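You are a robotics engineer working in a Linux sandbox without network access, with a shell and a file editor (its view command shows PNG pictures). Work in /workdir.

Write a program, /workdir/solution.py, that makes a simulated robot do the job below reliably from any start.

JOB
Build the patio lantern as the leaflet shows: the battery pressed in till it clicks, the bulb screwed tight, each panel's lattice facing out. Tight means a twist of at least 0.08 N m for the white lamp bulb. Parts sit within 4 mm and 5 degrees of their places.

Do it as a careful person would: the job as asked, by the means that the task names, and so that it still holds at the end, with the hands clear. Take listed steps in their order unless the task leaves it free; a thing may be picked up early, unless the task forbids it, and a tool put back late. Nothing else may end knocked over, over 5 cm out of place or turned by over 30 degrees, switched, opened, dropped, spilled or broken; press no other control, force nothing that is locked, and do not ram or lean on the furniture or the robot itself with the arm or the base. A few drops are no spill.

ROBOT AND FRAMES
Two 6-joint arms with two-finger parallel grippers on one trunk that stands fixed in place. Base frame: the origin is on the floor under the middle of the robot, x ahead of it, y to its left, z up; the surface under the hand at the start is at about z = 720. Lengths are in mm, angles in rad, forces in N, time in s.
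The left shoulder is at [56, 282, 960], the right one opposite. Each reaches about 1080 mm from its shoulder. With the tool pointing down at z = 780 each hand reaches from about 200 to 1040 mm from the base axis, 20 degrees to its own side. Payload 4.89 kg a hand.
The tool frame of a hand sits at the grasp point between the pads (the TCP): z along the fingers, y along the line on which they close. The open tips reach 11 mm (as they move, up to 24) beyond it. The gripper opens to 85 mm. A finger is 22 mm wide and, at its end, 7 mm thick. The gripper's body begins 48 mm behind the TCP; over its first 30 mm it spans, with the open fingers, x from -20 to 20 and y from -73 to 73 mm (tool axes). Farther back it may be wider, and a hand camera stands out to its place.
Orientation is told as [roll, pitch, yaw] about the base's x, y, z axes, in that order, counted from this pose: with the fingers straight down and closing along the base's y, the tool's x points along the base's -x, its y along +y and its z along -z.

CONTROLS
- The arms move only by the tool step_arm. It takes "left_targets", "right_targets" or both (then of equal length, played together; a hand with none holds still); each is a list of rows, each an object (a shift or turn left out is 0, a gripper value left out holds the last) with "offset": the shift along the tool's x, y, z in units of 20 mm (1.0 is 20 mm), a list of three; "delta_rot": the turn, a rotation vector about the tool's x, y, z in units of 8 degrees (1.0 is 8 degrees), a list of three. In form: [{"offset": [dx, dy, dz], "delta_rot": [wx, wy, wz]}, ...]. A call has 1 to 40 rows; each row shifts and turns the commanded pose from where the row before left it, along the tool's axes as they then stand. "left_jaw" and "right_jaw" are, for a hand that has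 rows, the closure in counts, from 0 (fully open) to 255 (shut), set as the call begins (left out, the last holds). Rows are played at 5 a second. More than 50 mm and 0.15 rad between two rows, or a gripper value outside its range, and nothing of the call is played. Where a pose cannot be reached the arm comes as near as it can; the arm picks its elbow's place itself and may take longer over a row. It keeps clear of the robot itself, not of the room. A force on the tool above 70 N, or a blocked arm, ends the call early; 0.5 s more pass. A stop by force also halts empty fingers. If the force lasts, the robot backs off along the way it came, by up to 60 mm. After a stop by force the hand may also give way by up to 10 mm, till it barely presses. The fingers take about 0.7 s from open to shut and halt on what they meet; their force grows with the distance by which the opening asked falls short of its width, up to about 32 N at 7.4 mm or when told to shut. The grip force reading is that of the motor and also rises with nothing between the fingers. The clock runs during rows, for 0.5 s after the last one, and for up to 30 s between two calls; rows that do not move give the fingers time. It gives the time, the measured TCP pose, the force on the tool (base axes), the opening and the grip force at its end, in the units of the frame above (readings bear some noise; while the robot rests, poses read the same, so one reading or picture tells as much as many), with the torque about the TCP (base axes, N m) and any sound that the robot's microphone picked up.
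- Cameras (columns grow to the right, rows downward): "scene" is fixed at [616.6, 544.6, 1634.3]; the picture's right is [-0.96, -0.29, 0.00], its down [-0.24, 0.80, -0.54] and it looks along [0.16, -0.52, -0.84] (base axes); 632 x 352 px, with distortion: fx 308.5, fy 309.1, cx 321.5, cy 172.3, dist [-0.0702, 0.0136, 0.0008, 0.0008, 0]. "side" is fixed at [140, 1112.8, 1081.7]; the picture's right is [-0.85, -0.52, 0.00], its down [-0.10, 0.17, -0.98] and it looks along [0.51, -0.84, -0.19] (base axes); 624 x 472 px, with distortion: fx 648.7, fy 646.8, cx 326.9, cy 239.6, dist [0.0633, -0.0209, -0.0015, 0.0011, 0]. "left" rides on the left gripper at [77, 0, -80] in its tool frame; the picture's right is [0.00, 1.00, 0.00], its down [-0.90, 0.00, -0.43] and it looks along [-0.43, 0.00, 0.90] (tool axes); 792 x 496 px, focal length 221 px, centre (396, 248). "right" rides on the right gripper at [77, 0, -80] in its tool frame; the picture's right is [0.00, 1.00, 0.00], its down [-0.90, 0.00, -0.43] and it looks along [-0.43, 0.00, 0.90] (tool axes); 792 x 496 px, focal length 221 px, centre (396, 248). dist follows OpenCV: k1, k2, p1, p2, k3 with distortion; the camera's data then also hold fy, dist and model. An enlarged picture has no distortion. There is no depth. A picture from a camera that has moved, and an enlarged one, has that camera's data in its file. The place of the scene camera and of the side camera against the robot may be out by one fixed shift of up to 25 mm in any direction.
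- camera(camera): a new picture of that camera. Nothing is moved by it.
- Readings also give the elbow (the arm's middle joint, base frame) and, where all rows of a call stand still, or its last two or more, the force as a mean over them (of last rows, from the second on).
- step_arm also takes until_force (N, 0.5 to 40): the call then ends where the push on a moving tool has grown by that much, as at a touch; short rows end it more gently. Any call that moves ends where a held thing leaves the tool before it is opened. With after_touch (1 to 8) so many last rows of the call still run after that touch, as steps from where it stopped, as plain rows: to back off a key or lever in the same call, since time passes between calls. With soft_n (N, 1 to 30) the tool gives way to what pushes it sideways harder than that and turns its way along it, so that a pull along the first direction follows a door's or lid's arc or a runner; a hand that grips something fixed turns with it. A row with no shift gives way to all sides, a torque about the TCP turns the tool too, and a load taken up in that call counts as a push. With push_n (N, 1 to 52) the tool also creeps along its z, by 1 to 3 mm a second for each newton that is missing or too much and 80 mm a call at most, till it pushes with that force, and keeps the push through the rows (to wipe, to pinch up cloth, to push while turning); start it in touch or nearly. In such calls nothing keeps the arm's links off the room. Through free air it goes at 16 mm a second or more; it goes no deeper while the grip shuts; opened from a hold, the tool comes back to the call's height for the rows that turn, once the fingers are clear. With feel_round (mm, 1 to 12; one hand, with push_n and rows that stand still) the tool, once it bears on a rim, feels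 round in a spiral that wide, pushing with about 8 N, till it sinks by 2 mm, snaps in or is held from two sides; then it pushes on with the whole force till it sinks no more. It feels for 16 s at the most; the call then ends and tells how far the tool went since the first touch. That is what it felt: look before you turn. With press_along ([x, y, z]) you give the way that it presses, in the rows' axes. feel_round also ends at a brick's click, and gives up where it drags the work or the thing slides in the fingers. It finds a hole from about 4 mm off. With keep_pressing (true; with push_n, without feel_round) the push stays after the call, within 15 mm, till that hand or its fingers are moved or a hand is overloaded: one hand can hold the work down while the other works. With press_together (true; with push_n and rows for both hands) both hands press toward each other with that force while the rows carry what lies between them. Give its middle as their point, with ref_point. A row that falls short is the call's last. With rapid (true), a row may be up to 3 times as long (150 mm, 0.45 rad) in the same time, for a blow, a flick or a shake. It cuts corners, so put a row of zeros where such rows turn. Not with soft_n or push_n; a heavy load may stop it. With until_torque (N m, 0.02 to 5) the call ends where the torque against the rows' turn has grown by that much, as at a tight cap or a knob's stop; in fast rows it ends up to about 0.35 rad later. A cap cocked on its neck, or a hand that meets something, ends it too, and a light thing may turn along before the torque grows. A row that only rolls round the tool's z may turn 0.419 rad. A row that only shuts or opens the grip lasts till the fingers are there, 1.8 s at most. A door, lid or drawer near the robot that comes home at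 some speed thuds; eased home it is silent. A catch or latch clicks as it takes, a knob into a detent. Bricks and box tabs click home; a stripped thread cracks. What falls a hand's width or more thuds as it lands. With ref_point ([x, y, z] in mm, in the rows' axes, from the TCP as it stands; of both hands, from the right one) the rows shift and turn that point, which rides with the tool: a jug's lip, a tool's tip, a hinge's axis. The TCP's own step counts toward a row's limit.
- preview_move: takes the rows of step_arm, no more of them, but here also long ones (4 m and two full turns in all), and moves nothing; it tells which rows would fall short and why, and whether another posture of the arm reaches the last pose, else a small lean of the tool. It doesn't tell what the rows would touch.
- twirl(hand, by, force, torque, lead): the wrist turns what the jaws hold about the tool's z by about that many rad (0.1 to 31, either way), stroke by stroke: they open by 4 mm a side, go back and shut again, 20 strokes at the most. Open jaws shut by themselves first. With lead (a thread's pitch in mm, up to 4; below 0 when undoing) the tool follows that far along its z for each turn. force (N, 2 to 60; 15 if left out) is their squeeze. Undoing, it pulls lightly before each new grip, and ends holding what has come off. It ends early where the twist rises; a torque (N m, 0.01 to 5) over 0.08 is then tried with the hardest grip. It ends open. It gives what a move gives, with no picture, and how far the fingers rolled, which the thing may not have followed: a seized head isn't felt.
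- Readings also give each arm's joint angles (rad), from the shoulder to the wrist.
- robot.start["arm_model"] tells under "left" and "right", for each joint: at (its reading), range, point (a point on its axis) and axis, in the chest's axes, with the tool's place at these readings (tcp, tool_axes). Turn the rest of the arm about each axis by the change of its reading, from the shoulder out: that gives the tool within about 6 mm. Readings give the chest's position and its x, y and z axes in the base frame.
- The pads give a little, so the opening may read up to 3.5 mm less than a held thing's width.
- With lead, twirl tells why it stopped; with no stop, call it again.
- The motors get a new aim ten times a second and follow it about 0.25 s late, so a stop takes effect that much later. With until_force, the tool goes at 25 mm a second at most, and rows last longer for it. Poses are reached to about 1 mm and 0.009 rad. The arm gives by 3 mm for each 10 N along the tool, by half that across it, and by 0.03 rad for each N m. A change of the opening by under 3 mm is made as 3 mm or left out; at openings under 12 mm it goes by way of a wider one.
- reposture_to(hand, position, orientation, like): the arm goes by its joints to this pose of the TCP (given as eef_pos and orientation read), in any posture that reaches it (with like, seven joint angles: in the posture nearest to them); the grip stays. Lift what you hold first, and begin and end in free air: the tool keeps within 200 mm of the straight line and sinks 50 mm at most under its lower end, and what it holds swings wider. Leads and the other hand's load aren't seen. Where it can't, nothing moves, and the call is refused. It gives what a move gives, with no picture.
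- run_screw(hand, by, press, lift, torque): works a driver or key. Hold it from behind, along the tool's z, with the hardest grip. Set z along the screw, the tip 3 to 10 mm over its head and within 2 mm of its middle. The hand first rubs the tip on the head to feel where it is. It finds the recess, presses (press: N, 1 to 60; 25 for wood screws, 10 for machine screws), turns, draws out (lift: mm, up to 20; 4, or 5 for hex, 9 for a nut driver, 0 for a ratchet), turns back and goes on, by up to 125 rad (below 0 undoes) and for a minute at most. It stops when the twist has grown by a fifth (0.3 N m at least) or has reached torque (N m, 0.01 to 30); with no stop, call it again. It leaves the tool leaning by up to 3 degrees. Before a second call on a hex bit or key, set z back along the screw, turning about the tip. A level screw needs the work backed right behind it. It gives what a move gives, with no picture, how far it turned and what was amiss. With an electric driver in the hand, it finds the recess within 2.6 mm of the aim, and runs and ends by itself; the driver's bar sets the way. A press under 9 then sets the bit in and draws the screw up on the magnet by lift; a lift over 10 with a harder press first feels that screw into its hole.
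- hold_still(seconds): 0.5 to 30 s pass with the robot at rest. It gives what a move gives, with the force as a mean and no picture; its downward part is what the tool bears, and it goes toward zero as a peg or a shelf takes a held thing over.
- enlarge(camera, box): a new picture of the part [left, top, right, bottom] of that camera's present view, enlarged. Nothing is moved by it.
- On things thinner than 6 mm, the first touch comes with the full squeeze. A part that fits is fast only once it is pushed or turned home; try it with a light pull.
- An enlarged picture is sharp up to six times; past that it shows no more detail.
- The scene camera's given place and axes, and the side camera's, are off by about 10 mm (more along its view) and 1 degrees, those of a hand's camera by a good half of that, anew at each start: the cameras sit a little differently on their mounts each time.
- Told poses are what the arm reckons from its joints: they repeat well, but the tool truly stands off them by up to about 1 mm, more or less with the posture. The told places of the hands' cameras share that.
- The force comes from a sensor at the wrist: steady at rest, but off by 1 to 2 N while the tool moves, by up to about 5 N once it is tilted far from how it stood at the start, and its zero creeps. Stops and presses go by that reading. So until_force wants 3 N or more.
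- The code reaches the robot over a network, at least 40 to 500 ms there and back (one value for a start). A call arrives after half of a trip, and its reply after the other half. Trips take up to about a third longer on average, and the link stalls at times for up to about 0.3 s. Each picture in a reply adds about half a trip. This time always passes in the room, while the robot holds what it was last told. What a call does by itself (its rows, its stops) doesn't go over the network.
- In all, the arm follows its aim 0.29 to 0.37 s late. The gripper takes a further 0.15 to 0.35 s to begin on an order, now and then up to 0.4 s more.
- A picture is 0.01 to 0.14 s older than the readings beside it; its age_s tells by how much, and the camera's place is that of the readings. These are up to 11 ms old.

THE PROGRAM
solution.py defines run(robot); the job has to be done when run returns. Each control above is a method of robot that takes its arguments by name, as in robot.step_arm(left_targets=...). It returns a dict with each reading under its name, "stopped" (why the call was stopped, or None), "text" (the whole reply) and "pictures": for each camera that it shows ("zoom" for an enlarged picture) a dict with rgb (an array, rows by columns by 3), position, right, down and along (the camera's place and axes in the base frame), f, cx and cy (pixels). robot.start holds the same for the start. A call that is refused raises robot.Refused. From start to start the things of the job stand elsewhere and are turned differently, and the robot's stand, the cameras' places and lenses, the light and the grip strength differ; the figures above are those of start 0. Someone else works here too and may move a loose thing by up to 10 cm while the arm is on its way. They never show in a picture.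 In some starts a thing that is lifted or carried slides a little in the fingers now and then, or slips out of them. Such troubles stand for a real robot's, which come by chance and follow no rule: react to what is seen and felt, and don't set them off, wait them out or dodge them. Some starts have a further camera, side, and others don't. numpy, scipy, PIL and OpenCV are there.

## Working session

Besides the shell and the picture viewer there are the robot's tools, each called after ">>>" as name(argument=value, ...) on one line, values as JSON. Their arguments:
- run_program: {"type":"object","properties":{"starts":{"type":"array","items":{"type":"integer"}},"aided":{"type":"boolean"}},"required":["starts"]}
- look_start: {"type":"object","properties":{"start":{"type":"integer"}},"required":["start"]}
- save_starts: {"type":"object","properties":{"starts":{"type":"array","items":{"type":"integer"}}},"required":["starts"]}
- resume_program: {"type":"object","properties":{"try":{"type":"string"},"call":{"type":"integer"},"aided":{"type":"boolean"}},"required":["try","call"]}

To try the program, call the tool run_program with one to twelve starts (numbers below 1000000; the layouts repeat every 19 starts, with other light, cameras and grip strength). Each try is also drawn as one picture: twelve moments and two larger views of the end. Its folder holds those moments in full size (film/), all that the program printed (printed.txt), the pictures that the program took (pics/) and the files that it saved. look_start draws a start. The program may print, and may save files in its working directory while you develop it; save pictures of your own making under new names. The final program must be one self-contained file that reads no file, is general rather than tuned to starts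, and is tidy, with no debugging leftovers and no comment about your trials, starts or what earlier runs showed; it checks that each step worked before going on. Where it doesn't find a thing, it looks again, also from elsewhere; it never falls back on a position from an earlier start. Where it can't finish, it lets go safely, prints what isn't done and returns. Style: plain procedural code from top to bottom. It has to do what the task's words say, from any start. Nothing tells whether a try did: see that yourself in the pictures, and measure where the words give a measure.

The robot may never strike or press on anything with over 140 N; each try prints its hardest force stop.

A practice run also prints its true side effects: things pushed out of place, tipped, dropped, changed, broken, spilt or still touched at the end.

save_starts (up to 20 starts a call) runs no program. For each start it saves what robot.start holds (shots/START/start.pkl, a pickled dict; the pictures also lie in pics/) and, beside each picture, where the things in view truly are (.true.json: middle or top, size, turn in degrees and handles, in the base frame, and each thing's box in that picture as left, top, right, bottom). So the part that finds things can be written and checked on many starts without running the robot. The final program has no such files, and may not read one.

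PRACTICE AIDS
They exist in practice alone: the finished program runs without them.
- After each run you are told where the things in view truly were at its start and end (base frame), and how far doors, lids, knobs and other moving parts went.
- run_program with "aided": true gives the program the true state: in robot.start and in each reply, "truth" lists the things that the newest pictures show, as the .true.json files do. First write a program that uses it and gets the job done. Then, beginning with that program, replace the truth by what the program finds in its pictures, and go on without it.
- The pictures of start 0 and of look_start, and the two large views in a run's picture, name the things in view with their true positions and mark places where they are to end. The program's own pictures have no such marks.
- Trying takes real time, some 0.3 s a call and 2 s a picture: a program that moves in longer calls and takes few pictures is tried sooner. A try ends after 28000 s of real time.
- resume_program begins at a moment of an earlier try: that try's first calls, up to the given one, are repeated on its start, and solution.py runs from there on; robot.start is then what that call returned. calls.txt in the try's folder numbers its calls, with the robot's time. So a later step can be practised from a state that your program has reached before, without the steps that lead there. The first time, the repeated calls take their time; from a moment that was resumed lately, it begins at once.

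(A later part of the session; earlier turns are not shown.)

```bash
cd /workdir && cat src/p3b_looking.py
```

```text
# ---------------------------------------------------------------- finding things

# The ways a thing can rest on the table, each with the turn about the vertical that leaves it looking alike.
RESTING = {
    'base': [(frame(), 90)],
    'roof': [(frame(), 90)],
    'leaflet': [(frame(y=30), 360)],
    'post holder': [(frame(), 180)],
    'panel holder': [(frame(), 180)],
    'battery': [(frame((0, 18, 11), x=90), 180), (frame(), 180), (frame((-18, 0, 30), y=90), 180)],
    'bulb': [(frame((0, 37, 18), x=90), 180), (frame(), 5)],
    'post': [(frame((0, 78, 10), x=90), 180), (frame(), 90)],
    'panel': [(frame((0, 69.5, 2.15), x=90), 180)],
}
# Place, yaw and lean from which the left hand looks over the table; the right one's are mirrored.
LOOKOUTS = [((620, 200, 1230), 0, 8), ((850, 200, 1060), 0, 10), ((730, 420, 1120), -75, 5), ((520, 220, 1080), 0, 10)]
FAIR = 0.6


def tints(cell, view, points):
    """How much redder, brighter and bluer than the table the picture is at these points."""
    red, green, blue = np.log((values_at(view, view.rgb, points) + 8) / (cell.wood[view.hand] + 8)).T
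    return red - green, green, blue - green


def table_seen(cell, view):
    """Notes the table's colour in a wide view and returns the points of that colour that join the table's middle."""
    spots = grid(np.arange(560, 900, 15.0), np.arange(-500, 500, 15.0), [TABLE])
    cell.wood[view.hand] = np.median(values_at(view, view.rgb, spots[in_picture(view, spots)]), 0)
    xs, ys = np.arange(330, 1300, 3.0), np.arange(-800, 800, 3.0)
    spots = grid(xs, ys, [TABLE])
    redder, brighter, bluer = tints(cell, view, spots)
    wooden = in_picture(view, spots) & (abs(redder) < 0.1) & (brighter > -0.6) & (bluer < 0.1)
    wooden = cv2.morphologyEx(wooden.reshape(len(xs), -1).astype(np.uint8), cv2.MORPH_OPEN, np.ones((11, 11)))
    labels = cv2.connectedComponents(wooden)[1].ravel()
    middle = (labels > 0) & (abs(spots[:, 0] - 750) < 150) & (abs(spots[:, 1]) < 450)
    return spots[np.isin(labels, labels[middle]), :2]


def map_table(cell):
    """Notes the table's outline as the lines that bound it."""
    man_lookout(cell, LOOKOUTS[0])
    views = [view_from(cell, hand, cell.robot.camera(camera=hand)['pictures'][hand]) for hand in SIDE]
    corners = cv2.convexHull(np.float32(np.vstack([table_seen(cell, view) for view in views])))
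    cell.table = ConvexHull(cv2.approxPolyDP(corners, 3, True)[:, 0]).equations


def likely_spots(cell, view, thing, height):
    """Free places on the table where the colour at that height could be the thing's."""
    step = 4.0 if thing.kind in ('battery', 'bulb', 'post') else 8.0
    spots = grid(np.arange(330, 1300, step), np.arange(-800, 800, step), [TABLE + height])
    spots = spots[in_picture(view, spots) & (inside_table(cell, spots) > 0)]
    spots = spots[unhidden(cell, view, spots + 20 * UP)]
    redder, brighter, bluer = tints(cell, view, spots)
    spots = spots[{'battery': redder < -0.15, 'bulb': (brighter > 0) & (bluer > 0.04), 'post': brighter < -0.25}.get(
        thing.kind, np.ones(len(spots), bool))]
    return spots[gaps(spots, besides(cell, thing)) > 8] - (0, 0, height)


def candidates(cell, view, thing):
    """The poses on the table in which a thing's edges best suit a view, each after its merit."""
    found = []
    for attitude, period in RESTING[thing.kind]:
        relocate(cell, thing, attitude)
        edges = np.vstack([edges_of(part, np.array([0, 0, 2000.0])) for part in [thing] + riders(cell, thing)])
        edges = edges[(edges[:, 2] > 1) | (thing.kind == 'leaflet')]
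        spots = likely_spots(cell, view, thing, 0 if thing.kind == 'leaflet' else middle_of(thing)[2])
        turns = [frame(z=yaw) for yaw in (steps(15, 2.5) if thing.kind == 'leaflet' else range(0, 360 if riders(cell, thing) else period, 5))]
        if len(spots):
            merits = scores(view, edges, combined(turns, spots), 3).reshape(len(turns), -1) / len(edges)
            for _ in range(40):
                i, j = np.unravel_index(np.argmax(merits), merits.shape)
                near = combined([turns[i] @ frame(z=yaw) for yaw in steps(4, 1)], spots[j] + grid(steps(8, 2), steps(8, 2), [0]))
                finer = scores(view, edges, near, 1.5) / len(edges)
                found.append((finer.max(), near[np.argmax(finer)] @ attitude))
                merits[:, norm(spots - spots[j], axis=1) < 20] = -1
    return sorted(found, key=lambda entry: -entry[0])[:5]


def close_up(cell, hand, things, margin=15):
    parts = things + [rider for thing in things for rider in riders(cell, thing)]
    return picture_of(cell, hand, np.vstack([placed(part.pose, outline(part.kind)) for part in parts]), margin)


def fit_resting(cell, view, thing, reach, swing=6):
    """Fits a thing that rests within so many mm and degrees of its noted pose, and tells how well."""
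    turns = [frame(z=yaw) for yaw in steps(swing, 1.5)]
    nudge(cell, [view], thing, frame(middle_of(thing)), turns, grid(steps(reach, 1.5), steps(reach, 1.5), [0]))
    doubt = (3, 3, 0.3, 0.05, 0.05, 3) if view.hand in cell.calibrated else (8, 8, 8, 1.5, 1.5, 3)
    return refine(cell, [view], [(thing, frame(middle_of(thing)), doubt)])[0]


def turned_round(thing, angle):
    """A thing's pose turned about the vertical through its middle."""
    return frame(middle_of(thing), z=angle) @ frame(-middle_of(thing)) @ thing.pose


def best_of(cell, view, thing, poses, reach):
    """Fits a thing from each of these poses, keeps the best fit and tells how good it is."""
    fits = []
    for pose in poses:
        relocate(cell, thing, pose)
        fits.append((fit_resting(cell, view, thing, reach), thing.pose))
    merit, pose = max(fits, key=lambda fit: fit[0])
    relocate(cell, thing, pose)
    return merit


def right_way_round(cell, view, thing):
    turns = {'base': QUARTERS, 'bulb': (0, 180), 'panel holder': (0, 180)}.get(thing.kind, (0,))
    return best_of(cell, view, thing, [turned_round(thing, turn) for turn in turns], 9)


def face_shown(view, thing, across, levels):
    """Which broad side of a thing is turned to a view, and a grid of points on it; None if seen too flat."""
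    eye = placed(inv(thing.pose), view.pose[None, :3, 3])[0] - centre_of(thing.kind)
    if abs(eye[1]) < 0.25 * norm(eye):
        return 0, None
    side = np.sign(eye[1])
    return side, placed(thing.pose, grid(across, [side * SOLIDS[thing.kind][0][1][1]], levels))


def lattice_vote(cell, view, panel):
    """1 if a view shows the lattice on the side where it is noted, -1 if on the other, else 0."""
    side, points = face_shown(view, panel, steps(40, 2), np.arange(36, 124, 2.0))
    if side:
        rows = [points + rise * panel.pose[:3, 2] for rise in (-6, 0, 6)]
        shown = np.all([in_picture(view, row) & unhidden(cell, view, row) for row in rows], 0)
        if shown.sum() > 200:
            below, here, above = [tints(cell, view, row[shown])[1] for row in rows]
            barred = np.percentile(abs(here - (below + above) / 2), 60) > 0.06
            return -side if barred else side
    return 0


def label_vote(view, battery):
    """Positive if a view shows the battery's large lettering toward its noted top, negative if toward its foot."""
    levels = np.r_[np.arange(5, 12), np.arange(25, 32)]
    side, points = face_shown(view, battery, steps(24, 0.5), levels)
    if not side:
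        return 0
    rows = values_at(view, view.rgb, points)[:, 0].reshape(-1, len(levels))
    lower, upper = cv2.GaussianBlur(rows, (1, 0), 0, sigmaY=1.5).std(0).reshape(2, -1).mean(1)
    return upper - lower


def tell_sides(cell, views, thing):
    """Settles what the edges leave open: a battery's top, and a panel's lattice side."""
    if thing.kind == 'battery' and sum(label_vote(view, thing) for view in views) < 0:
        thing.pose = upended(thing)
    for panel in [thing] + riders(cell, thing):
        if panel.kind == 'panel' and sum(lattice_vote(cell, view, panel) for view in views) < 0:
            panel.pose = panel.pose @ frame(z=180)


def search(cell, views, thing):
    """Looks for a lost thing all over the table, and takes a close-up to bear it out."""
    last, ranked = thing.pose, []
    found = [(view, *entry) for view in views for entry in candidates(cell, view, thing)]
    thing.on = None
    for view, merit, pose in found:
        relocate(cell, thing, pose)
        right_way_round(cell, view, thing)
        hits, count = edges_met(cell, [view], thing)
        ranked.append((merit + hits / (count + 20), view.hand, thing.pose))
    for _, hand, pose in sorted(ranked, key=lambda entry: -entry[0])[:2]:
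        relocate(cell, thing, pose)
        view = close_up(cell, hand, [thing], 20)
        if right_way_round(cell, view, thing) > FAIR:
            tell_sides(cell, [view] + views, thing)
            return
    thing.on = 'lost'
    relocate(cell, thing, last)


def turns_about(vectors):
    """Poses for a stack of rotation vectors in degrees."""
    poses = np.tile(np.eye(4), (len(vectors), 1, 1))
    poses[:, :3, :3] = Rotation.from_rotvec(np.radians(vectors)).as_matrix()
    return poses


def tumbles(kind, dice, count):
    """Ways in which a fallen part may be turned about its middle: flat on a side, or tipped up from there."""
    sides = np.array([shifted(attitude, -attitude[:3, 3]) for attitude, _ in RESTING[kind]])
    spin = np.where(dice.random(count) < 0.7, 90 * dice.integers(0, 4, count), dice.uniform(0, 360, count))
    tip = np.where(dice.random(count) < 0.3, 0, np.minimum(abs(dice.normal(0, 42, count)), 90))
    turns = [turns_about(np.outer(angles, axis)) for angles, axis in ((dice.uniform(0, 360, count), UP), (tip, (1, 0, 0)), (spin, UP))]
    return turns[0] @ turns[1] @ turns[2] @ sides[dice.integers(0, len(sides), count)]


def niches(cell, thing):
    """The free seats and holder slots into which a part may have dropped."""
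    hosts = [(the(cell, 'base'), SEATS)] + [(holder, SLOTS) for holder in all_of(cell, thing.kind + ' holder')]
    return np.array([host.pose @ seat for host, seats in hosts for seat in free_seats(cell, thing, host, seats[thing.kind])])


def fallen_poses(cell, views, thing, spot):
    """The poses in which a part best suits the views, resting on whatever is there round a spot or stuck in a niche."""
    dice, centre, ticks = np.random.default_rng(thing.tries), centre_of(thing.kind), steps(360, 3)
    ground = heights(cell, spot + grid(ticks, ticks, [0]), besides(cell, thing)).reshape(len(ticks), -1)
    ground = cv2.erode(ground, np.ones((3, 3)))
    corners = outline(thing.kind) - centre
    edges = edges_of(SimpleNamespace(kind=thing.kind, pose=frame(-centre)), np.array([0, 2000.0, 0]))
    edges = edges[dice.permutation(len(edges))[:48]]

    def aloft(poses):
        points = placed(poses, corners)
        cells = np.clip(np.rint((points[..., :2] - spot[:2] - ticks[0]) / 3).astype(int), 0, len(ticks) - 1)
        return (points[..., 2] - ground[cells[..., 0], cells[..., 1]]).min(1)

    def best(poses, blur, count, sunk):
        for part in np.array_split(poses, len(poses) // 5000 + 1):
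            rise = aloft(part)
            part[:, 2, 3] += np.clip(rise, -sunk, 0) - rise
        merits = sum(scores(view, edges, poses, blur) for view in views).reshape(count, -1)
        return poses.reshape(count, -1, 4, 4)[np.arange(count), merits.argmax(1)], merits.max(1)

    def climb(poses, stages, sunk):
        poses, merits = best(poses, stages[0][2], len(poses), sunk)
        for count, tries, blur in stages:
            poses = np.repeat(poses[np.argsort(-merits)[:count]], tries, 0)
            jolts = dice.normal(0, blur, (len(poses), 6)) * (np.arange(len(poses)) % tries > 0)[:, None]
            poses, merits = best(shifted(poses @ turns_about(1.2 * jolts[:, 3:]), jolts[:, :3]), blur, count, max(sunk, 25 - 5 * blur))
        kept = []
        for pose in poses[np.argsort(-merits)]:
            if all(norm(pose[:3, 3] - other[:3, 3]) > 6 for other in kept):
                kept.append(pose)
        return [pose @ frame(-centre) for pose in kept]

    stages = ((3000, 12, 5), (1500, 24, 4), (700, 40, 3), (300, 80, 2), (150, 150, 1.5), (80, 200, 1))
    loose = shifted(tumbles(thing.kind, dice, 400000), spot + dice.normal(0, 85, (400000, 3)) * (1, 1, 0))
    stuck = dice.permutation(np.repeat(niches(cell, thing), 20000, 0))[:20000]
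    stuck = stuck @ turns_about(dice.normal(0, 5, (20000, 3)) * (1, 1, 0.2)) @ frame(centre)
    return climb(loose, stages, 0)[:10] + climb(stuck, stages[3:], 140)[:4]


def locate(cell, views, thing, spot):
    """Notes the pose round a spot that the views bear out best for a lost part, if there is one."""
    views, fits = [unexplained(cell, view, thing) for view in views], [(0, thing.pose)]
    poses = fallen_poses(cell, views, thing, spot)
    if thing.kind == 'bulb':
        poses += [upended(SimpleNamespace(kind='bulb', pose=pose)) for pose in poses]
    thing.on = None
    for pose in poses:
        thing.pose = pose
        refine(cell, views, [(thing, frame(middle_of(thing)), (3, 3, 3, 3, 3, 3))])
        hits, count = edges_met(cell, views, thing)
        fits.append((hits - FAIR * count - 10, thing.pose))
    merit, thing.pose = max(fits, key=lambda fit: fit[0])
    thing.on = None if merit > 0 else 'lost'


def look_round(cell, thing):
    """Looks for a lost part from several sides, all round the place where it was last."""
    hand, last, spot = cell.hand, thing.pose, middle_of(thing) * (1, 1, 0) + (TABLE + 50) * UP
    park(cell, OTHER[hand])
    views = []
    for yaw, lean, height in ((-70, 25, 1020), (0, 28, 1020), (70, 25, 1020), (0, -5, 1060)):
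        tool = vantage(cell, hand, spot, yaw * SIDE[hand], lean, height)
        if tool is not None:
            travel(cell, hand, tool)
            views.append(picture_of(cell, hand, spot[None], 220))
    if views:
        locate(cell, views, thing, spot)
    if thing.on is None:
        # A part that toppled has its foot toward the place where it came down.
        toppled = norm(thing.pose[:2, 3] - last[:2, 3]) > norm(upended(thing)[:2, 3] - last[:2, 3])
        if thing.kind in SLOTS and (thing.pose[2, 2] < 0 if abs(thing.pose[2, 2]) > 0.6 else toppled):
            thing.pose = upended(thing)
        tell_sides(cell, views + [close_up(cell, hand, [thing])], thing)


def man_lookout(cell, lookout):
    (x, y, z), yaw, lean = lookout
    for hand, side in SIDE.items():
        travel(cell, hand, pointing((x, y * side, z), yaw * side, lean))


def find(cell, things, hands=tuple(SIDE)):
    """Looks round where a part was last, and then over the table from one lookout after the other."""
    for thing in things:
        if thing.kind in SEATS and thing.pose[2, 3] > 0 and not held_by(cell, cell.hand):
            look_round(cell, thing)
    for lookout in LOOKOUTS:
        missing = [thing for thing in things if thing.on == 'lost']
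        if missing:
            man_lookout(cell, lookout)
            field = grid((460, 1000), (-180, 560), (TABLE, TABLE + 160))
            views = [picture_of(cell, hand, field * (1, SIDE[hand], 1)) for hand in hands if not held_by(cell, hand)]
            for thing in missing:
                search(cell, views, thing)
    missing = [thing.kind for thing in things if thing.on == 'lost']
    if missing:
        raise Setback(f'the {" and the ".join(missing)} cannot be seen anywhere')


def vantage(cell, hand, point, yaw, lean, height):
    """The pose of that turn and height from which a hand best sees a point, or None."""
    camera = pointing((0, 0, height), yaw, lean) @ MOUNT
    sight = camera[:3, :3] @ (0, -0.25, 1)
    ideal = pointing(point - camera[:3, 3] - sight * (point[2] - camera[2, 3]) / sight[2] + (0, 0, height), yaw, lean)
    shifts = np.array(sorted(grid(steps(160, 20), steps(160, 20), [0]), key=norm))
    tools = shifted(np.tile(ideal, (len(shifts), 1, 1)), shifts)
    fine = reachable(hand, tools, 0.15) & (room(cell, hand, tools, 85) > 30)
    return tools[np.argmax(fine)] if fine.any() else None


def solve_mount(sightings, base_pose):
    """The camera's mounting error and the base's pose that explain some sightings, and the worst miss in mm.

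    A sighting is the camera's told pose and the base's pose as seen from the camera.
    """
    points = np.array(corners_of(78, 78, 30))
    start = frame((*base_pose[:2, 3], TABLE), z=heading(base_pose))
    doubt = np.r_[4, 4, 9, np.radians([0.7] * 3), 30, 30, 0.3, np.radians([0.02, 0.02, 5])]

    def misses(unknown):
        error, pose = screw(unknown[:6] * doubt[:6]), start @ screw(unknown[6:] * doubt[6:])
        seen = np.array([placed(sighting, points) for _, sighting in sightings])
        expected = np.array([placed(inv(told @ error) @ pose, points) for told, _ in sightings])
        return expected[..., :2] / expected[..., 2:] * seen[..., 2:] - seen[..., :2]

    def residuals(unknown):
        shifts = misses(unknown).mean(1, keepdims=True)
        return np.r_[((misses(unknown) - shifts) / 0.12).ravel(), (shifts / 0.5).ravel(), unknown]

    unknown = least_squares(residuals, np.zeros(12)).x
    return screw(unknown[:6] * doubt[:6]), start @ screw(unknown[6:] * doubt[6:]), abs(misses(unknown)).max()


def calibrate(cell, hand):
    """Works out how a hand's camera really sits, by looking at the base from all round."""
    base, sightings = the(cell, 'base'), []
    base.on = 'lost'
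    find(cell, [base], [hand])
    take_hand(cell, hand)
    for yaw, lean, height in ((0, 20, 1100), (-65, 0, 960), (-130, 10, 990), (0, -10, 960), (65, 10, 960), (130, -10, 1020)):
        tool = vantage(cell, hand, middle_of(base), yaw * SIDE[hand], lean, height)
        if tool is None:
            continue
        travel(cell, hand, tool)
        view, before = close_up(cell, hand, [base], 25), base.pose
        merit = best_of(cell, view, base, [raised(before, rise) for rise in steps(12, 4)], 18)
        sighting = view.pose @ inv(cell.mount_error[hand]), inv(view.pose) @ base.pose
        error, base.pose, worst = solve_mount(sightings + [sighting], base.pose)
        if merit > 0.75 and worst < 1.8:
            sightings.append(sighting)
            cell.mount_error[hand] = error
        else:
            base.pose = before
    if len(sightings) < 4:
        raise Setback(f'the {hand} camera did not get a good look at the base')
    cell.calibrated.add(hand)


def survey(cell):
    """Finds the table and everything on it, but for parts that were lost on the way to their seats."""
    for hand in SIDE:
        if hand not in cell.calibrated:
            if not cell.wood:
                map_table(cell)
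            calibrate(cell, hand)
            if len(cell.calibrated) == 2:
                map_table(cell)
    find(cell, [thing for thing in cell.things if thing.on == 'lost' and not thing.tries])


def look_at(cell, hand, thing, reach=12, swing=6):
    """Fits a resting thing anew from where the hand is; what is not there any more counts as lost."""
    missing = thing.on or thing
    view = close_up(cell, hand, [missing], 20)
    if fit_resting(cell, view, missing, reach, swing) > FAIR:
        if thing is missing:
            return
        nudge(cell, [view], thing, thing.pose, [frame(x=lean) for lean in steps(7, 0.5)], np.zeros((1, 3)))
        if refine(cell, [view], [(thing, thing.pose, (1, 1, 0.3, 1, 1, 3))])[0] > FAIR:
            return
        missing = thing
    missing.on = 'lost'
    raise Setback(f'the {missing.kind} is not where it was')


def look_with_both(cell, hand, thing, host, pivot, doubt, turns, shifts):
    """Fits a part, and the thing that it goes into, to both hands' pictures; tells how well for each.

    The other hand's view is first brought into line with this hand's, on whichever of the two this hand sees well.
    """
    own, other = views = [close_up(cell, either, [thing, host or thing]) for either in (hand, OTHER[hand])]
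    sideways = grid(steps(6, 1), steps(6, 1), [0])
    searches = [(host, frame(), [frame()], sideways), (thing, pivot, turns, shifts, 1.0)][not host:]
    if host:
        searches = searches if len(edges_seen(cell, own, host)) > 60 else searches[::-1]
        nudge(cell, [own], *searches[0])
        slip = best_move(cell, [other], searches[0][0], frame(), [frame()], sideways @ other.pose[:3, :3].T)
        other.pose = inv(slip) @ other.pose
    nudge(cell, views, *searches[-1])
    merits = refine(cell, views, [(thing, pivot, doubt)] + ([(host, host.pose, (1.5, 1.5, 0.5, 0.05, 0.05, 0.7))] if host else []))
    if thing.kind == 'panel' and merits[0] > FAIR:
        tell_sides(cell, views, thing)
    return merits


def look_at_load(cell, hand, thing, host=None):
    """Measures how a part sits in the fingers, and where that is against the thing it goes into."""
    tool, before = tool_pose(cell, hand), thing.pose
    swing, aside = {'bulb': (0, 3), 'panel': (7.5, 9)}.get(thing.kind, (6, 3))
    turns, shifts = [frame(y=turn) for turn in steps(swing, 1.5)], grid(steps(aside, 1), steps(2, 1), np.arange(-7, 21))
    doubt = (2, 0.8, 2, 0.6, 0.5 + swing / 3, 1)
    merits = look_with_both(cell, hand, thing, host, tool, doubt, turns, shifts @ tool[:3, :3].T)
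    if merits[0] < 0.45:
        thing.pose = before
        raise Setback(f'the {thing.kind} is not seen well in the fingers')
    thing.grip = inv(thing.pose) @ tool
    if host and merits[1] < 0.45:
        host.on = 'lost'
        raise Setback(f'the {host.kind} is not where it was')
    if apart(before, thing.pose)[1] > 90:
        raise Setback('the lattice faces the other way')
```

```bash
cd /workdir && sed -n 1,340p src/p4_steps.py
```

```text
# ---------------------------------------------------------------- taking and leaving things

def make_grip(pose, width, cost, spare=24, back=UP):
    """A way to hold a thing, in its own frame.

    The open hand comes from the direction 'back' to the pose 'entry', shuts, goes to the pose 'shut', and then
    has the thing at 'pose'. The three differ only where the hand has to tip the thing up.
    """
    return SimpleNamespace(pose=pose, entry=pose, shut=pose, back=back, width=width, cost=cost, opening=min(width + spare, 84))


def by_the_tips(at, yaw, lean, width):
    """The tool pose whose finger tips, shut on that width, reach down to a point."""
    return pointing(np.add(at, (0, 0, 11 * abs(np.sin(np.radians(lean))))), yaw, lean) @ frame((0, 0, -tip_reach(width)))


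def top_grips(kind):
    """Ways to take an upright thing from above."""
    if kind == 'base':
        return [make_grip(by_the_tips((0, 12, 30.5), yaw, lean, 40), 40, abs(lean), 18)
                for yaw in range(0, 360, 15) for lean in (0, 8, 16, 24)]
    height, width, yaws, leans = {
        'battery': (44, 22, (0, 180), (0, 10, -10)),
        'bulb': (59, 36, range(0, 360, 30), (0,)),
        'post': (146, 20, QUARTERS, (0, 10, -10, 20, -20, 30, -30)),
        'panel': (134, 4.3, (0, 180), (0, 8, -8, 16, -16, 24, -24)),
        'roof': (58, 24, QUARTERS, (0, 10, -10, 20, -20))}[kind]
    return [make_grip(pointing((0, 0, height), yaw, lean), width, abs(lean)) for yaw in yaws for lean in leans]


def side_grips(thing, leans, turns):
    """Ways to take a lying thing from above; without a turn, a positive lean points the fingers toward its foot."""
    axes, half = thing.pose[:3, :3], np.array(SOLIDS[thing.kind][0][1])
    axis = axes[:, 2] if abs(axes[2, 2]) < 0.95 else axes[:, 1]
    deepest = min(15, half @ abs(nearest_axis(thing, UP) @ axes) - 2.5)
    grips = []
    for turn, lean, along, sink in grid(turns, leans, (0, 28, 55, -28) if thing.kind == 'post' else (0,), (deepest, 3)):
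        yaw = np.degrees(np.arctan2(axis[1], axis[0])) + 180 + turn
        across = frame(z=yaw)[:3, 1]
        closing = across if thing.kind == 'bulb' else nearest_axis(thing, across)
        width = 2 * half[np.argmax(abs(closing @ axes))]
        slope = np.degrees(np.arcsin(axis[2])) * np.cos(np.radians(turn))
        tool = squared(frame(middle_of(thing) + along * axis, y=slope, z=yaw), across, closing) @ by_the_tips(-sink * UP, 0, lean, width)
        cost = abs(lean - leans[0]) + 40 * (width > 65) + 0.2 * abs(along) + 2 * (deepest - sink)
        if width < 76:
            grips.append(make_grip(inv(thing.pose) @ tool, width, cost, back=axes[2]))
    return grips


def face_grips(panel):
    """Ways to take a fallen panel by its faces, at an edge of its upper half that stands free."""
    half, grips = np.array(SOLIDS['panel'][0][1]), []
    for slant, aside, yaw in grid(steps(90, 22.5), (0, 30, -30), (0, 180)):
        sideways, _, back = frame(y=slant)[:3, :3].T
        to_edge = min((half[k] - aside * sideways[k] * np.sign(back[k])) / max(abs(back[k]), 1e-6) for k in (0, 2))
        pose = frame(centre_of('panel') + aside * sideways + to_edge * back, y=slant) @ pointing((0, 0, 4), yaw)
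        length = ((pose[:3, 3] - outline('panel')) @ back).max()
        for skew, spare in ((0, 24), (0, 10), (15, 24), (28, 24)):
            grip = make_grip(pose, 4.3, 0.1 * abs(slant) + 0.1 * abs(aside) + 0.5 * skew + 0.5 * (24 - spare), spare, back)
            grip.entry = pose @ frame((0, 0, 14), x=skew * np.sign((panel.pose @ pose)[2, 1])) @ frame((0, 0, -14))
            grip.shut = shifted(grip.entry, pose[:3, 3] - grip.entry[:3, 3] - length * (back + grip.entry[:3, 2]))
            if (panel.pose[2, :3] @ back > -0.1) and (not skew or abs(panel.pose[2, 1]) > 0.7):
                grips.append(grip)
    return grips


def approach(thing, grip, by):
    """The open hand's pose so far short of a grip."""
    return thing.pose @ shifted(grip.entry, by * grip.back)


def lifted(thing, tool, by):
    """The tool's pose drawn up the way that the thing comes off its place."""
    return shifted(tool, by * (thing.pose[:3, 2] if upright(thing) else UP))


def strain(hand, tools):
    """A cost that grows with a stretched arm, a far rolled wrist and a reach across to the other side."""
    joints = joints_for(hand, tools)
    across = np.maximum(-SIDE[hand] * tools[:, 1, 3], 0)
    return 60 * np.maximum(0.55 - joints[:, 2], 0) + 1.5 * joints[:, 5] ** 2 + 0.08 * across


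def access(cell, hand, thing, grips):
    """The room that the open hand has at each of these grips, on the way there and on lifting."""
    least = np.zeros(len(grips))
    for opening in {grip.opening for grip in grips}:
        some = [i for i, grip in enumerate(grips) if grip.opening == opening]
        tools = np.array([(approach(thing, grips[i], 0), approach(thing, grips[i], 50),
                           lifted(thing, thing.pose @ grips[i].shut, 50)) for i in some]).reshape(-1, 4, 4)
        gap = np.where(reachable(hand, tools), room(cell, hand, tools, opening, (thing,), other_arm=False), -100)
        own = (gaps(placed(tools[::3], HAND_BALLS[:, :3]), [thing]) - HAND_BALLS[:, 3]).min(1)
        least[some] = np.where(own > 0, gap.reshape(-1, 3).min(1), -100)
    return least


def landings(cell, hand, thing, grip, goal):
    """The cost of each of a goal's poses for a thing held like this; infinite where it cannot be done."""
    tools = goal.poses @ grip.pose
    ignore = (thing, goal.on)
    fine = room(cell, hand, tools, grip.opening, ignore, other_arm=False) > 6
    fine &= reachable(hand, tools) & reachable(hand, raised(tools, goal.hover + 10))
    return np.where(fine, goal.costs + strain(hand, raised(tools, goal.hover)), np.inf)


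def plan_move(cell, thing, grips, goal):
    """The hand and grip with which a thing is best taken to a goal, or None."""
    picks, choices = [], []
    for hand in SIDE:
        for grip, gap in zip(grips, access(cell, hand, thing, grips)):
            if gap > 4:
                above = lifted(thing, thing.pose @ grip.shut, 50)
                cost = grip.cost + strain(hand, above[None])[0] + max(20 - gap, 0) + 4 * (hand != cell.hand)
                picks.append((cost, hand, grip, above))
    for cost, hand, grip, above in sorted(picks, key=lambda pick: pick[0]):
        if len(choices) < 60 and len(goal.poses):
            costs = cost + landings(cell, hand, thing, grip, goal)
            choices += [(costs[i], hand, grip, above, goal.poses[i]) for i in np.argsort(costs)[:3] if costs[i] < np.inf]
    for _, hand, grip, above, target in sorted(choices, key=lambda choice: choice[0])[:30]:
        end = raised(target @ grip.pose, goal.hover)
        if route(cell, hand, above, end, grip.width, load_of(thing.kind, grip.pose), (thing,), False):
            return hand, grip
    return None


def reach_for(cell, hand, thing, grip):
    """Brings the open hand up to a thing, looking till the thing is seen to lie right in front of it."""
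    take_hand(cell, hand)
    travel(cell, hand, approach(thing, grip, 50), grip.opening)
    if thing.kind == 'panel' and thing.on is None and abs(thing.pose[2, :3] @ grip.back) < 0.8:
        return  # from the side, a panel shows too little of itself
    for _ in range(3):
        expected = thing.pose
        look_at(cell, hand, thing)
        go(cell, hand, approach(thing, grip, 35))
        if apart(expected, thing.pose)[0] < 2:
            return
    raise Setback(f'the {thing.kind} does not keep still')


def close_on(cell, hand, thing, grip):
    set_jaws(cell, hand, 0)
    for _ in range(3):
        if apart(tool_pose(cell, hand), thing.pose @ grip.shut)[0] > 10:
            glide(cell, hand, thing.pose @ grip.shut, 4, rest=2)
    if abs(opening_of(cell, hand) - grip.width + 0.5) > 2.5:
        thing.on = 'lost'
        raise Setback(f'the fingers missed the {thing.kind}')
    thing.on, thing.width = hand, opening_of(cell, hand)
    thing.grip = grip.pose @ inv(thing.pose @ grip.shut) @ tool_pose(cell, hand)
    take_reading(cell, cell.reading)


def pick_up(cell, hand, thing, grip):
    reach_for(cell, hand, thing, grip)
    glide(cell, hand, approach(thing, grip, 0), 5, until_force=8)
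    if apart(tool_pose(cell, hand), approach(thing, grip, 0))[0] > 3:
        glide(cell, hand, approach(thing, grip, 35), 8)
        thing.on = 'lost'
        raise Setback(f'the fingers met something on the way to the {thing.kind}')
    close_on(cell, hand, thing, grip)
    go(cell, hand, lifted(thing, cell.aim[hand], 50), 10)


def carry(cell, hand, thing, goal):
    """Takes a held thing to just above the best of a goal's poses and returns that one's index."""
    grip = make_grip(thing.grip, opening_of(cell, hand), 0)
    costs = landings(cell, hand, thing, grip, goal)
    for i in np.argsort(costs)[:8]:
        end = raised(goal.poses[i] @ thing.grip, goal.hover)
        if np.isfinite(costs[i]) and route(cell, hand, tool_pose(cell, hand), end, grip.width, load_of(thing.kind, thing.grip)):
            travel(cell, hand, end)
            return i
    raise Setback(f'there is no clear way for the {thing.kind}')


def let_go(cell, hand, on=None):
    """Opens the hand and draws it up clear of what it held."""
    thing = held_by(cell, hand)
    if thing:
        thing.on = on
    set_jaws(cell, hand, min(opening_of(cell, hand) + 22, 85))
    go(cell, hand, raised(tool_pose(cell, hand), 45), 12)


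def free_spots(cell, thing, radius):
    """Places on the table with room for a thing of that radius, and what speaks against each."""
    x, y = np.meshgrid(np.arange(460, 900, 30.0), np.arange(-540, 541, 30.0))
    spots = np.c_[x.ravel(), y.ravel(), np.full(x.size, TABLE + 5)]
    gap = gaps(spots, [other for other in cell.things if other is not thing] + cell.reserved) - radius
    edge = inside_table(cell, spots) - radius
    costs = 0.25 * np.maximum(100 - gap, 0) + 0.25 * np.maximum(60 - edge, 0) + 0.02 * norm(spots - thing.pose[:3, 3], axis=1)
    costs += 0.05 * np.maximum(norm(spots[:, :2], axis=1) - 700, 0)
    order = [i for i in np.argsort(costs) if gap[i] > 25 and edge[i] > 15][:120]
    return spots[order] - (0, 0, 5), costs[order]


def footprint(thing):
    return {'roof': 118, 'post': 80, 'panel': 88}.get(thing.kind, 38)


def table_goal(cell, thing, attitude, radius):
    """The free places on the table for a thing in that attitude, turned any way."""
    spots, costs = free_spots(cell, thing, radius)
    turns = np.array([frame(z=yaw) @ attitude for yaw in range(0, 360, 30)])
    poses = shifted(np.tile(turns, (len(spots), 1, 1)), np.repeat(spots, len(turns), 0))
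    return SimpleNamespace(poses=poses, costs=np.repeat(costs, len(turns)), hover=25, on=None)


def set_down(cell, hand, thing, goal):
    target = goal.poses[carry(cell, hand, thing, goal)]
    look_at_load(cell, hand, thing)
    go(cell, hand, raised(target, 8) @ thing.grip, 6)
    if glide(cell, hand, raised(target, -15) @ thing.grip, 1.5, until_force=4):
        raise Setback(f'the {thing.kind} did not meet the table')
    rested = shifted(target, (*(thing.pose[:2, 3] - target[:2, 3]), 0))
    let_go(cell, hand)
    relocate(cell, thing, rested)
    look_at(cell, hand, thing)


def transfer(cell, thing, grips, goal):
    """Moves a thing to a place on the table or in its holder, and tells whether there was a way to do it."""
    plan = plan_move(cell, thing, grips, goal)
    if plan:
        pick_up(cell, plan[0], thing, plan[1])
        (stow if goal.on else set_down)(cell, plan[0], thing, goal)
    return bool(plan)


def stand_up(cell, thing):
    """Stands a lying thing on its foot, first laying it down elsewhere if that can't be done from where it is."""
    for _ in range(3):
        grips = side_grips(thing, (30, 22), (0,))
        if thing.pose[2, 2] > -0.95 and transfer(cell, thing, grips, table_goal(cell, thing, frame(), 35)):
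            return
        attitude = attitude_of(thing) if abs(thing.pose[2, 2]) < 0.7 else RESTING[thing.kind][0][0]
        goal = table_goal(cell, thing, attitude, footprint(thing))
        handy = side_grips(SimpleNamespace(kind=thing.kind, pose=attitude), (30,), (0,))[0]
        tools = goal.poses @ handy.pose
        fine = [reachable(hand, tools, 0.2) & (room(cell, hand, tools, handy.opening, (thing,), other_arm=False) > 15) for hand in SIDE]
        goal.costs = np.where(np.any(fine, 0), goal.costs, np.inf)
        if not transfer(cell, thing, side_grips(thing, (0, 12, -12, 24, -24, 36, -36, -48), QUARTERS), goal):
            break
    raise Setback(f'the {thing.kind} could not be stood up')


def holder_goal(cell, thing):
    holder = the(cell, thing.kind + ' holder')
    slots = [slot @ frame(z=turn) for slot in SLOTS[thing.kind] for turn in (0, 180)]
    return seat_goal(thing.kind, holder, free_seats(cell, thing, holder, slots))


def stow(cell, hand, thing, goal):
    """Stands a held post or panel in its holder."""
    seat = insert(cell, hand, thing, goal)
    let_go(cell, hand, goal.on)
    thing.pose = goal.on.pose @ seat


def slides(cell, panel):
    """Where a fallen panel can be slid in a straight line, best first, each pose with whether it juts out there."""
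    others, middle = besides(cell, panel), middle_of(panel)
    rim, flat = placed(panel.pose, outline('panel')), abs(panel.pose[2, 1]) > 0.997
    reaches, footing = np.arange(12, 520, 4.0)[:, None], circle(18, 0, count=12)[:, :3]
    found = []
    for bearing in range(0, 360, 15):
        ways = reaches * frame(z=bearing)[:3, 0]
        clear = np.minimum.accumulate(gaps(rim + ways[:, None] + 6 * UP, others).min(1) > 2)
        under = heights(cell, (middle + footing + ways[:, None]).reshape(-1, 3), others).reshape(len(ways), -1)
        borne = np.minimum.accumulate((abs(under - middle[2]) < 6).all(1))
        if flat and 0 < borne.sum() < clear.sum():
            found.append((reaches[borne][-1, 0], shifted(panel.pose, ways[borne][-1]), True))
        for way in ways[clear][7::5]:
            pose = shifted(attitude_of(panel), (middle + way) * (1, 1, 0) + TABLE * UP)
            points = placed(pose, outline('panel'))
            gap = min(gaps(points, others).min(), inside_table(cell, points).min() + 20)
            blocked = gaps(points - reaches[::5, None] * (1, 0, 0), others).min() < 10
            if gap > 20:
                found.append((600 + 0.4 * norm(way) + 0.2 * pose[0, 3] - min(gap, 70) + 200 * blocked, pose, False))
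    return [entry[1:] for entry in sorted(found, key=lambda entry: entry[0])]


def plan_slide(cell, panel, end):
    """The hand, and its first and last pose, for sliding a panel to a pose under the finger tips; or None."""
    start, way = middle_of(panel), placed(end, centre_of('panel')[None])[0] - middle_of(panel)
    choices = []
    for hand in SIDE:
        for yaw in range(0, 360, 30):
            first = by_the_tips(start + 2 * UP, yaw, 0, 56)
            tools = np.vstack([raised(line(first, shifted(first, way * (1, 1, 0)), 20), 8), raised(first, 60)[None]])
            gap = room(cell, hand, tools, 56, (panel,), other_arm=False).min()
            if gap > 5 and reachable(hand, tools).all():
                crooked = 40 * abs(first[:3, 1] @ panel.pose[:3, 1]) + 5 * abs(first[:3, 1] @ way) / norm(way)
                choices.append((strain(hand, tools).max() + max(25 - gap, 0) + crooked, hand, first, shifted(first, way * (1, 1, 0))))
    return min(choices, key=lambda choice: choice[0])[1:] if choices else None


def slide(cell, panel, hand, first, last, end):
    """Slides a lying panel along under the tips of the spread fingers."""
    take_hand(cell, hand)
    travel(cell, hand, raised(first, 60), 56)
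    look_at(cell, hand, panel)
    go(cell, hand, raised(first, 15), 10)
    panel.on = 'lost'
    if glide(cell, hand, raised(first, -8), 2, until_force=4) or abs(tool_pose(cell, hand)[2, 3] - first[2, 3]) > 7:
        raise Setback('the fingers did not land on the panel')
    play(cell, hand, [STILL] * 3, push_n=7)
    glide(cell, hand, shifted(cell.aim[hand], last[:3, 3] - first[:3, 3]), 6, push_n=7)
    panel.pose = end
    go(cell, hand, raised(cell.aim[hand], 70), 12)
    panel.on = None
    look_at(cell, hand, panel, 30, 21)


def either_way_up(cell, panel, pose):
    """Notes a panel at a pose, or upended, so that it can be taken to its holder; tells whether it can."""
    panel.pose = pose
    for panel.pose in (pose, upended(panel)):
        if plan_move(cell, panel, face_grips(panel), holder_goal(cell, panel)):
            return True
    panel.pose = pose
    return False


def recover_panel(cell, panel):
    """Gets a fallen panel back into its holder, sliding it till an edge juts out that can be taken by its faces."""
    for _ in range(4):
        start = panel.pose
        if either_way_up(cell, panel, start):
            transfer(cell, panel, face_grips(panel), holder_goal(cell, panel))
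            return
        for end, juts in slides(cell, panel) if abs(start[2, 1]) > 0.75 else []:
            plan = plan_slide(cell, panel, end)
            promising = plan and (not juts or either_way_up(cell, panel, end))
            panel.pose = start
            if promising:
                slide(cell, panel, *plan, end)
                break
```

```bash
cd /workdir && sed -n 340,662p src/p4_steps.py
```

```text
                break
        else:
            break
    raise Setback('the panel cannot be got hold of')


# ---------------------------------------------------------------- the base

def workable(cell, site, spare):
    """Whether the hands get at every seat of a base that stands at this pose."""
    for kind in ('panel', 'post', 'roof', 'bulb', 'battery'):
        grips = np.array([grip.pose for grip in top_grips(kind) if grip.cost <= 20])
        seats = site @ np.array(SEATS[kind])[:, None] @ np.array([frame(z=turn) for turn in TURNS[kind]])
        tools = seats[:, :, None] @ grips
        sources = [thing for thing in all_of(cell, kind) if thing.on is not None]
        fine = np.zeros((len(seats), max(len(sources), 1)), bool)
        for hand in SIDE:
            ends = [reachable(hand, raised(tools, rise).reshape(-1, 4, 4), spare) for rise in (0, DEPTH[kind] + 22)]
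            places = (ends[0] & ends[1]).reshape(tools.shape[:3]).any(1)
            picks = np.array([reachable(hand, lifted(thing, thing.pose @ grips, 50), 0.02) for thing in sources]
                             or [np.ones(len(grips), bool)])
            fine |= (places[:, None] & picks).any(-1)
        if not fine.all():
            return False
    return True


def fixtures(cell):
    return [thing for thing in cell.things if thing.kind in ('post holder', 'panel holder', 'leaflet')]


def well_placed(cell, site, spare, gap):
    """Whether a base at this pose stands on the table, with that much room round it and every seat in reach."""
    rim = placed(site, outline('base'))
    return gaps(rim, fixtures(cell)).min() > gap and workable(cell, site, spare) and inside_table(cell, rim).min() > gap - 28


def choose_site(cell, base):
    """The nearest good pose to which the base can be slid."""
    fixed, rim = fixtures(cell), outline('base')[:64]
    ranked = []
    for dx in np.arange(-300, 61, 15.0):
        for dy in np.arange(-180, 181, 15.0):
            for turn in (0, 12, -12, 24, -24):
                site = shifted(base.pose @ frame(z=turn), (dx, dy, 0))
                crowding = gaps(placed(site, rim), [the(cell, 'roof')]).min() < 25
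                ranked.append((np.hypot(dx, dy) + 2 * abs(turn) + 60 * crowding, site))
    for _, site in sorted(ranked, key=lambda entry: entry[0]):
        if not all(well_placed(cell, site @ frame(z=turn), 0.14, 42) for turn in (0, 6, -6)):
            continue
        if gaps(placed(line(base.pose, site, 15), rim), fixed).min() > min(8, gaps(placed(base.pose, rim), fixed).min() - 2):
            return site
    raise Setback('there is no place for the base from which the lantern can be built')


def drag_base(cell, base, site):
    """Slides the base over the table by its lamp holder."""
    way = line(base.pose, site, 15)
    choices = []
    for hand in SIDE:
        for grip in top_grips('base'):
            tools = np.vstack([way @ grip.pose, raised(way[[0, -1]] @ grip.pose, 50)])
            if reachable(hand, tools).all() and np.ptp(joints_for(hand, tools)[:, 5]) < 3:
                gap = room(cell, hand, tools, grip.opening, (base,), other_arm=False).min()
                pull = abs(tools[0, :3, 1] @ (site - base.pose)[:3, 3]) / max(apart(site, base.pose)[0], 1)
                if gap > 8:
                    choices.append((grip.cost + strain(hand, tools).max() + max(25 - gap, 0) - 15 * pull, hand, grip))
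    if not choices:
        raise Setback('the base cannot be taken hold of')
    _, hand, grip = min(choices, key=lambda choice: choice[0])
    reach_for(cell, hand, base, grip)
    go(cell, hand, raised(base.pose @ grip.pose, 8), 8)
    glide(cell, hand, raised(base.pose @ grip.pose, -8), 2, until_force=5)
    if abs(tool_pose(cell, hand)[2, 3] - (base.pose @ grip.pose)[2, 3] + 3) > 4:
        raise Setback('the fingers met something on the way to the base')
    go(cell, hand, base.pose @ grip.pose, 4)
    close_on(cell, hand, base, grip)
    glide(cell, hand, raised(site @ base.grip, 1), 10)
    let_go(cell, hand)
    relocate(cell, base, frame((*base.pose[:2, 3], TABLE), z=heading(base.pose)))
    look_at(cell, hand, base, 18, 24)


def place_base(cell):
    """Brings the base to where the lantern can be built, after clearing its way."""
    base = the(cell, 'base')
    site = choose_site(cell, base)
    way = line(base.pose, site, 30)
    cell.reserved = [SimpleNamespace(kind='base', pose=pose) for pose in way]
    for kind in ('roof', 'battery', 'bulb'):
        thing = the(cell, kind)
        if thing.on is None and gaps(placed(thing.pose, outline(kind)), cell.reserved[1:]).min() < min(
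                35, gaps(placed(thing.pose, outline(kind)), [base]).min() - 2):
            if not upright(thing):
                stand_up(cell, thing)
            elif not transfer(cell, thing, top_grips(kind), table_goal(cell, thing, attitude_of(thing), footprint(thing))):
                raise Setback(f'the {kind} cannot be moved out of the way')
    cell.reserved = []
    for _ in range(5):
        drag_base(cell, base, line(base.pose, site, 10)[:12][-1])
        if well_placed(cell, base.pose, 0.06, 28):
            return
        site = choose_site(cell, base)
    raise Setback('the base did not come along all the way')


# ---------------------------------------------------------------- fitting the parts

def seat_goal(kind, host, seats):
    poses = np.array([host.pose @ seat @ frame(z=turn) for seat in seats for turn in TURNS[kind]])
    return SimpleNamespace(poses=poses, costs=np.zeros(len(poses)), hover=depth_in(host, kind) + 22, on=host)


def depth_in(host, kind):
    """How far above its seat a part first meets what it goes into."""
    return DEPTH[kind] if host.kind == 'base' else 2 * centre_of(host.kind)[2] - SLOTS[kind][0][2, 3]


def line_up(cell, hand, thing, host, seat):
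    """Holds a part square and close over its seat, going by the pictures."""
    for _ in range(5):
        look_at_load(cell, hand, thing, host)
        wanted = raised(host.pose @ seat, depth_in(host, thing.kind) + 7)
        distance, angle = apart(thing.pose, wanted)
        if not glide(cell, hand, wanted @ inv(thing.pose) @ cell.aim[hand], 5, rest=1, until_force=5):
            go(cell, hand, raised(tool_pose(cell, hand), 15), 5)
        elif distance < 1.5 and angle < 0.8:
            return
    raise Setback(f'the {thing.kind} could not be lined up')


def standing_proud(thing, host, seat):
    """How far a part still has to go down."""
    return thing.pose[2, 3] - (host.pose @ seat)[2, 3]


def lower_in(cell, hand, thing, host, seat):
    """Lowers a part into its seat, feeling round if it lands on the rim, and tells whether it went in."""
    entry, short = depth_in(host, thing.kind), {'battery': 8, 'bulb': 6}.get(thing.kind, 1.5)
    glide(cell, hand, raised(cell.aim[hand], -min(18, entry + 7)), 2, until_force=4)
    if standing_proud(thing, host, seat) > entry - 3 and thing.kind != 'panel':
        play(cell, hand, [STILL] * 2, push_n=8, feel_round=4)
    if short < standing_proud(thing, host, seat) < entry - 3:
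        glide(cell, hand, raised(cell.aim[hand], -3 - standing_proud(thing, host, seat)), 5, until_force=8)
    if standing_proud(thing, host, seat) > short:
        look_at_load(cell, hand, thing, host)
    proud = standing_proud(thing, host, seat)
    if proud < short + 1 or (thing.kind == 'panel' and proud < entry / 2):
        return True
    go(cell, hand, raised(tool_pose(cell, hand), entry + 10 - proud), 5)
    return False


def insert(cell, hand, thing, goal):
    """Takes a held part to the best of a goal's seats and lowers it in; returns that seat."""
    host = goal.on
    if thing.kind == 'bulb':
        goal.costs = 30 * abs(joints_for(hand, goal.poses @ thing.grip)[:, 5] - 1.2 * SIDE[hand])
    seat = inv(host.pose) @ goal.poses[carry(cell, hand, thing, goal)]
    post_watcher(cell, host, goal.hover)
    for _ in range(3):
        line_up(cell, hand, thing, host, seat)
        if lower_in(cell, hand, thing, host, seat):
            return seat
    raise Setback(f'the {thing.kind} does not go in')


def press_battery(cell, hand):
    for force in (22, 32, 42):
        play(cell, hand, [STILL] * 4, push_n=force)
        if 'heard' in cell.reading['text']:
            return
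    raise Setback('the battery did not click')


def screw_bulb(cell, hand):
    play(cell, hand, [{'delta_rot': [0, 0, 1.5]}] * 10, push_n=6, until_torque=0.15)
    held_by(cell, hand).on = None
    for _ in range(3):
        reply = take_reading(cell, cell.robot.twirl(hand=hand, by=25, lead=1.75, torque=0.15))
        rebase(cell, hand)
        if 'rose to the torque' in reply['text']:
            return
    raise Setback('the bulb did not come tight')


def confirm(cell, hand, thing, seat):
    """Sees that a part which was let go sits in its seat."""
    base = the(cell, 'base')
    thing.pose = base.pose @ seat
    doubt, rises = (0.4, 0.4, 2, 0.4, 0.4, 1), grid([0], [0], np.arange(-2, 16))
    merit = look_with_both(cell, hand, thing, base, thing.pose, doubt, [frame()], rises)[0]
    if merit < FAIR or not take_as_fitted(cell, thing):
        thing.on = 'lost'
        raise Setback(f'the {thing.kind} does not sit right')


def take_as_fitted(cell, thing):
    """Notes a part as fitted if it sits fast in one of its seats, and tells whether it does."""
    base = the(cell, 'base')
    for seat in free_seats(cell, thing, base, SEATS[thing.kind]) if thing.fast else []:
        for turn in range(0, 360, 3) if thing.kind == 'bulb' else TURNS[thing.kind]:
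            pose = base.pose @ seat @ frame(z=turn)
            distance, angle = apart(thing.pose, pose)
            if distance < 4 and abs(thing.pose[2, 3] - pose[2, 3]) < 3 and angle < 4:
                thing.on, thing.pose = base, pose
                return True
    return False


def install(cell, kind):
    """Takes the next part of a kind from wherever it is and fits it, the far seats first."""
    base = the(cell, 'base')
    thing = min((thing for thing in all_of(cell, kind) if thing.on is not base),
                key=lambda thing: (thing.on != cell.hand, thing.tries // 4, thing.on not in (None, 'lost'), abs(thing.pose[1, 3])))
    thing.tries += 1
    if thing.on == 'lost':
        find(cell, [thing])
        if take_as_fitted(cell, thing):
            return
    seats = [max(free_seats(cell, thing, base, SEATS[kind]), key=lambda seat: (base.pose @ seat)[0, 3])]
    if thing.on != cell.hand or not can_land(cell, thing, seat_goal(kind, base, seats)):
        put_away(cell)
        plan = upright(thing) and plan_move(cell, thing, top_grips(kind), seat_goal(kind, base, seats))
        if not plan and kind != 'roof':
            (recover_panel if kind == 'panel' else stand_up)(cell, thing)
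            plan = plan_move(cell, thing, top_grips(kind), seat_goal(kind, base, seats))
        if not plan:
            raise Setback(f'no hand can take the {kind} to its seat')
        pick_up(cell, plan[0], thing, plan[1])
    hand = cell.hand
    seat = insert(cell, hand, thing, seat_goal(kind, base, seats))
    if kind == 'battery':
        press_battery(cell, hand)
    elif kind == 'bulb':
        screw_bulb(cell, hand)
    thing.fast = True
    let_go(cell, hand)
    confirm(cell, hand, thing, seat)


def can_land(cell, thing, goal):
    """Whether a held part is held from above so that it can go straight to a goal."""
    grip = make_grip(thing.grip, thing.width, 0)
    return thing.grip[2, 2] < -0.8 and np.isfinite(landings(cell, cell.hand, thing, grip, goal)).any()


# ---------------------------------------------------------------- the job

def put_away(cell):
    """Empties the working hand: a post or panel goes back into its holder if it can, anything else onto the table."""
    hand, thing = cell.hand, held_by(cell, cell.hand)
    if thing:
        grip = make_grip(thing.grip, thing.width, 0)
        attitudes = (frame(), attitude_of(thing))[thing.kind == 'panel':]
        goals = [holder_goal(cell, thing)] if thing.kind in SLOTS else []
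        goals += [table_goal(cell, thing, attitude, footprint(thing)) for attitude in attitudes]
        for goal in goals:
            if len(goal.poses) and np.isfinite(landings(cell, hand, thing, grip, goal)).any():
                (stow if goal.on else set_down)(cell, hand, thing, goal)
                return
        raise Setback(f'there is no place to put the {thing.kind} down')


def get_clear(cell):
    """Draws the working hand up out of whatever it was at."""
    hand = cell.hand
    rebase(cell, hand)
    if not held_by(cell, hand) and cell.shut[hand]:
        set_jaws(cell, hand, min(opening_of(cell, hand) + 20, 85))
    follow(cell, hand, thinned(ascent(hand, cell.aim[hand], cell.aim[hand][2, 3] + 30)), rest=1)


def forget(cell):
    """Has everything that rests on the table looked for afresh."""
    for thing in cell.things:
        if thing.on is None:
            thing.on = 'lost'


def undone(cell):
    """The parts that are not yet fitted, in the leaflet's order."""
    return [thing.kind for kind in SEATS for thing in all_of(cell, kind) if thing.on is not the(cell, 'base')]


def set_up(robot):
    cell = SimpleNamespace(robot=robot, reading=robot.start, things=[], reserved=[], hand='left', watcher=None, aim={},
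                           shut={hand: False for hand in SIDE}, table=np.array([[0, 0, -1000.0]]), wood={},
                           calibrated=set(), mount_error={hand: np.eye(4) for hand in SIDE})
    for hand in SIDE:
        rebase(cell, hand)
    for kind in ('base', 'leaflet', 'panel holder', 'post holder', 'roof', 'battery', 'bulb'):
        add_thing(cell, kind, frame(), 'lost')
    for kind, slots in SLOTS.items():
        for slot in slots:
            add_thing(cell, kind, slot @ LEAN[kind], the(cell, kind + ' holder'))
    return cell


def run(robot):
    cell = set_up(robot)
    setbacks = 0
    while undone(cell) and setbacks < 10:
        try:
            if setbacks:
                get_clear(cell)
            if setbacks in (3, 6, 9):
                forget(cell)
            survey(cell)
            if 'bulb' in undone(cell) and not well_placed(cell, the(cell, 'base').pose, 0.06, 28):
                put_away(cell)
                place_base(cell)
            install(cell, undone(cell)[0])
            setbacks = 0
        except (Setback, robot.Refused) as trouble:
            print(f'Setback: {trouble}.')
            setbacks += 1
    for step in (get_clear, survey, put_away, lambda cell: park(cell, 'left'), lambda cell: park(cell, 'right')):
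        try:
            step(cell)
        except (Setback, robot.Refused) as trouble:
            print(f'Setback: {trouble}.')
    print(f'Not fitted: {", ".join(undone(cell))}.' if undone(cell) else 'The lantern is built.')
```

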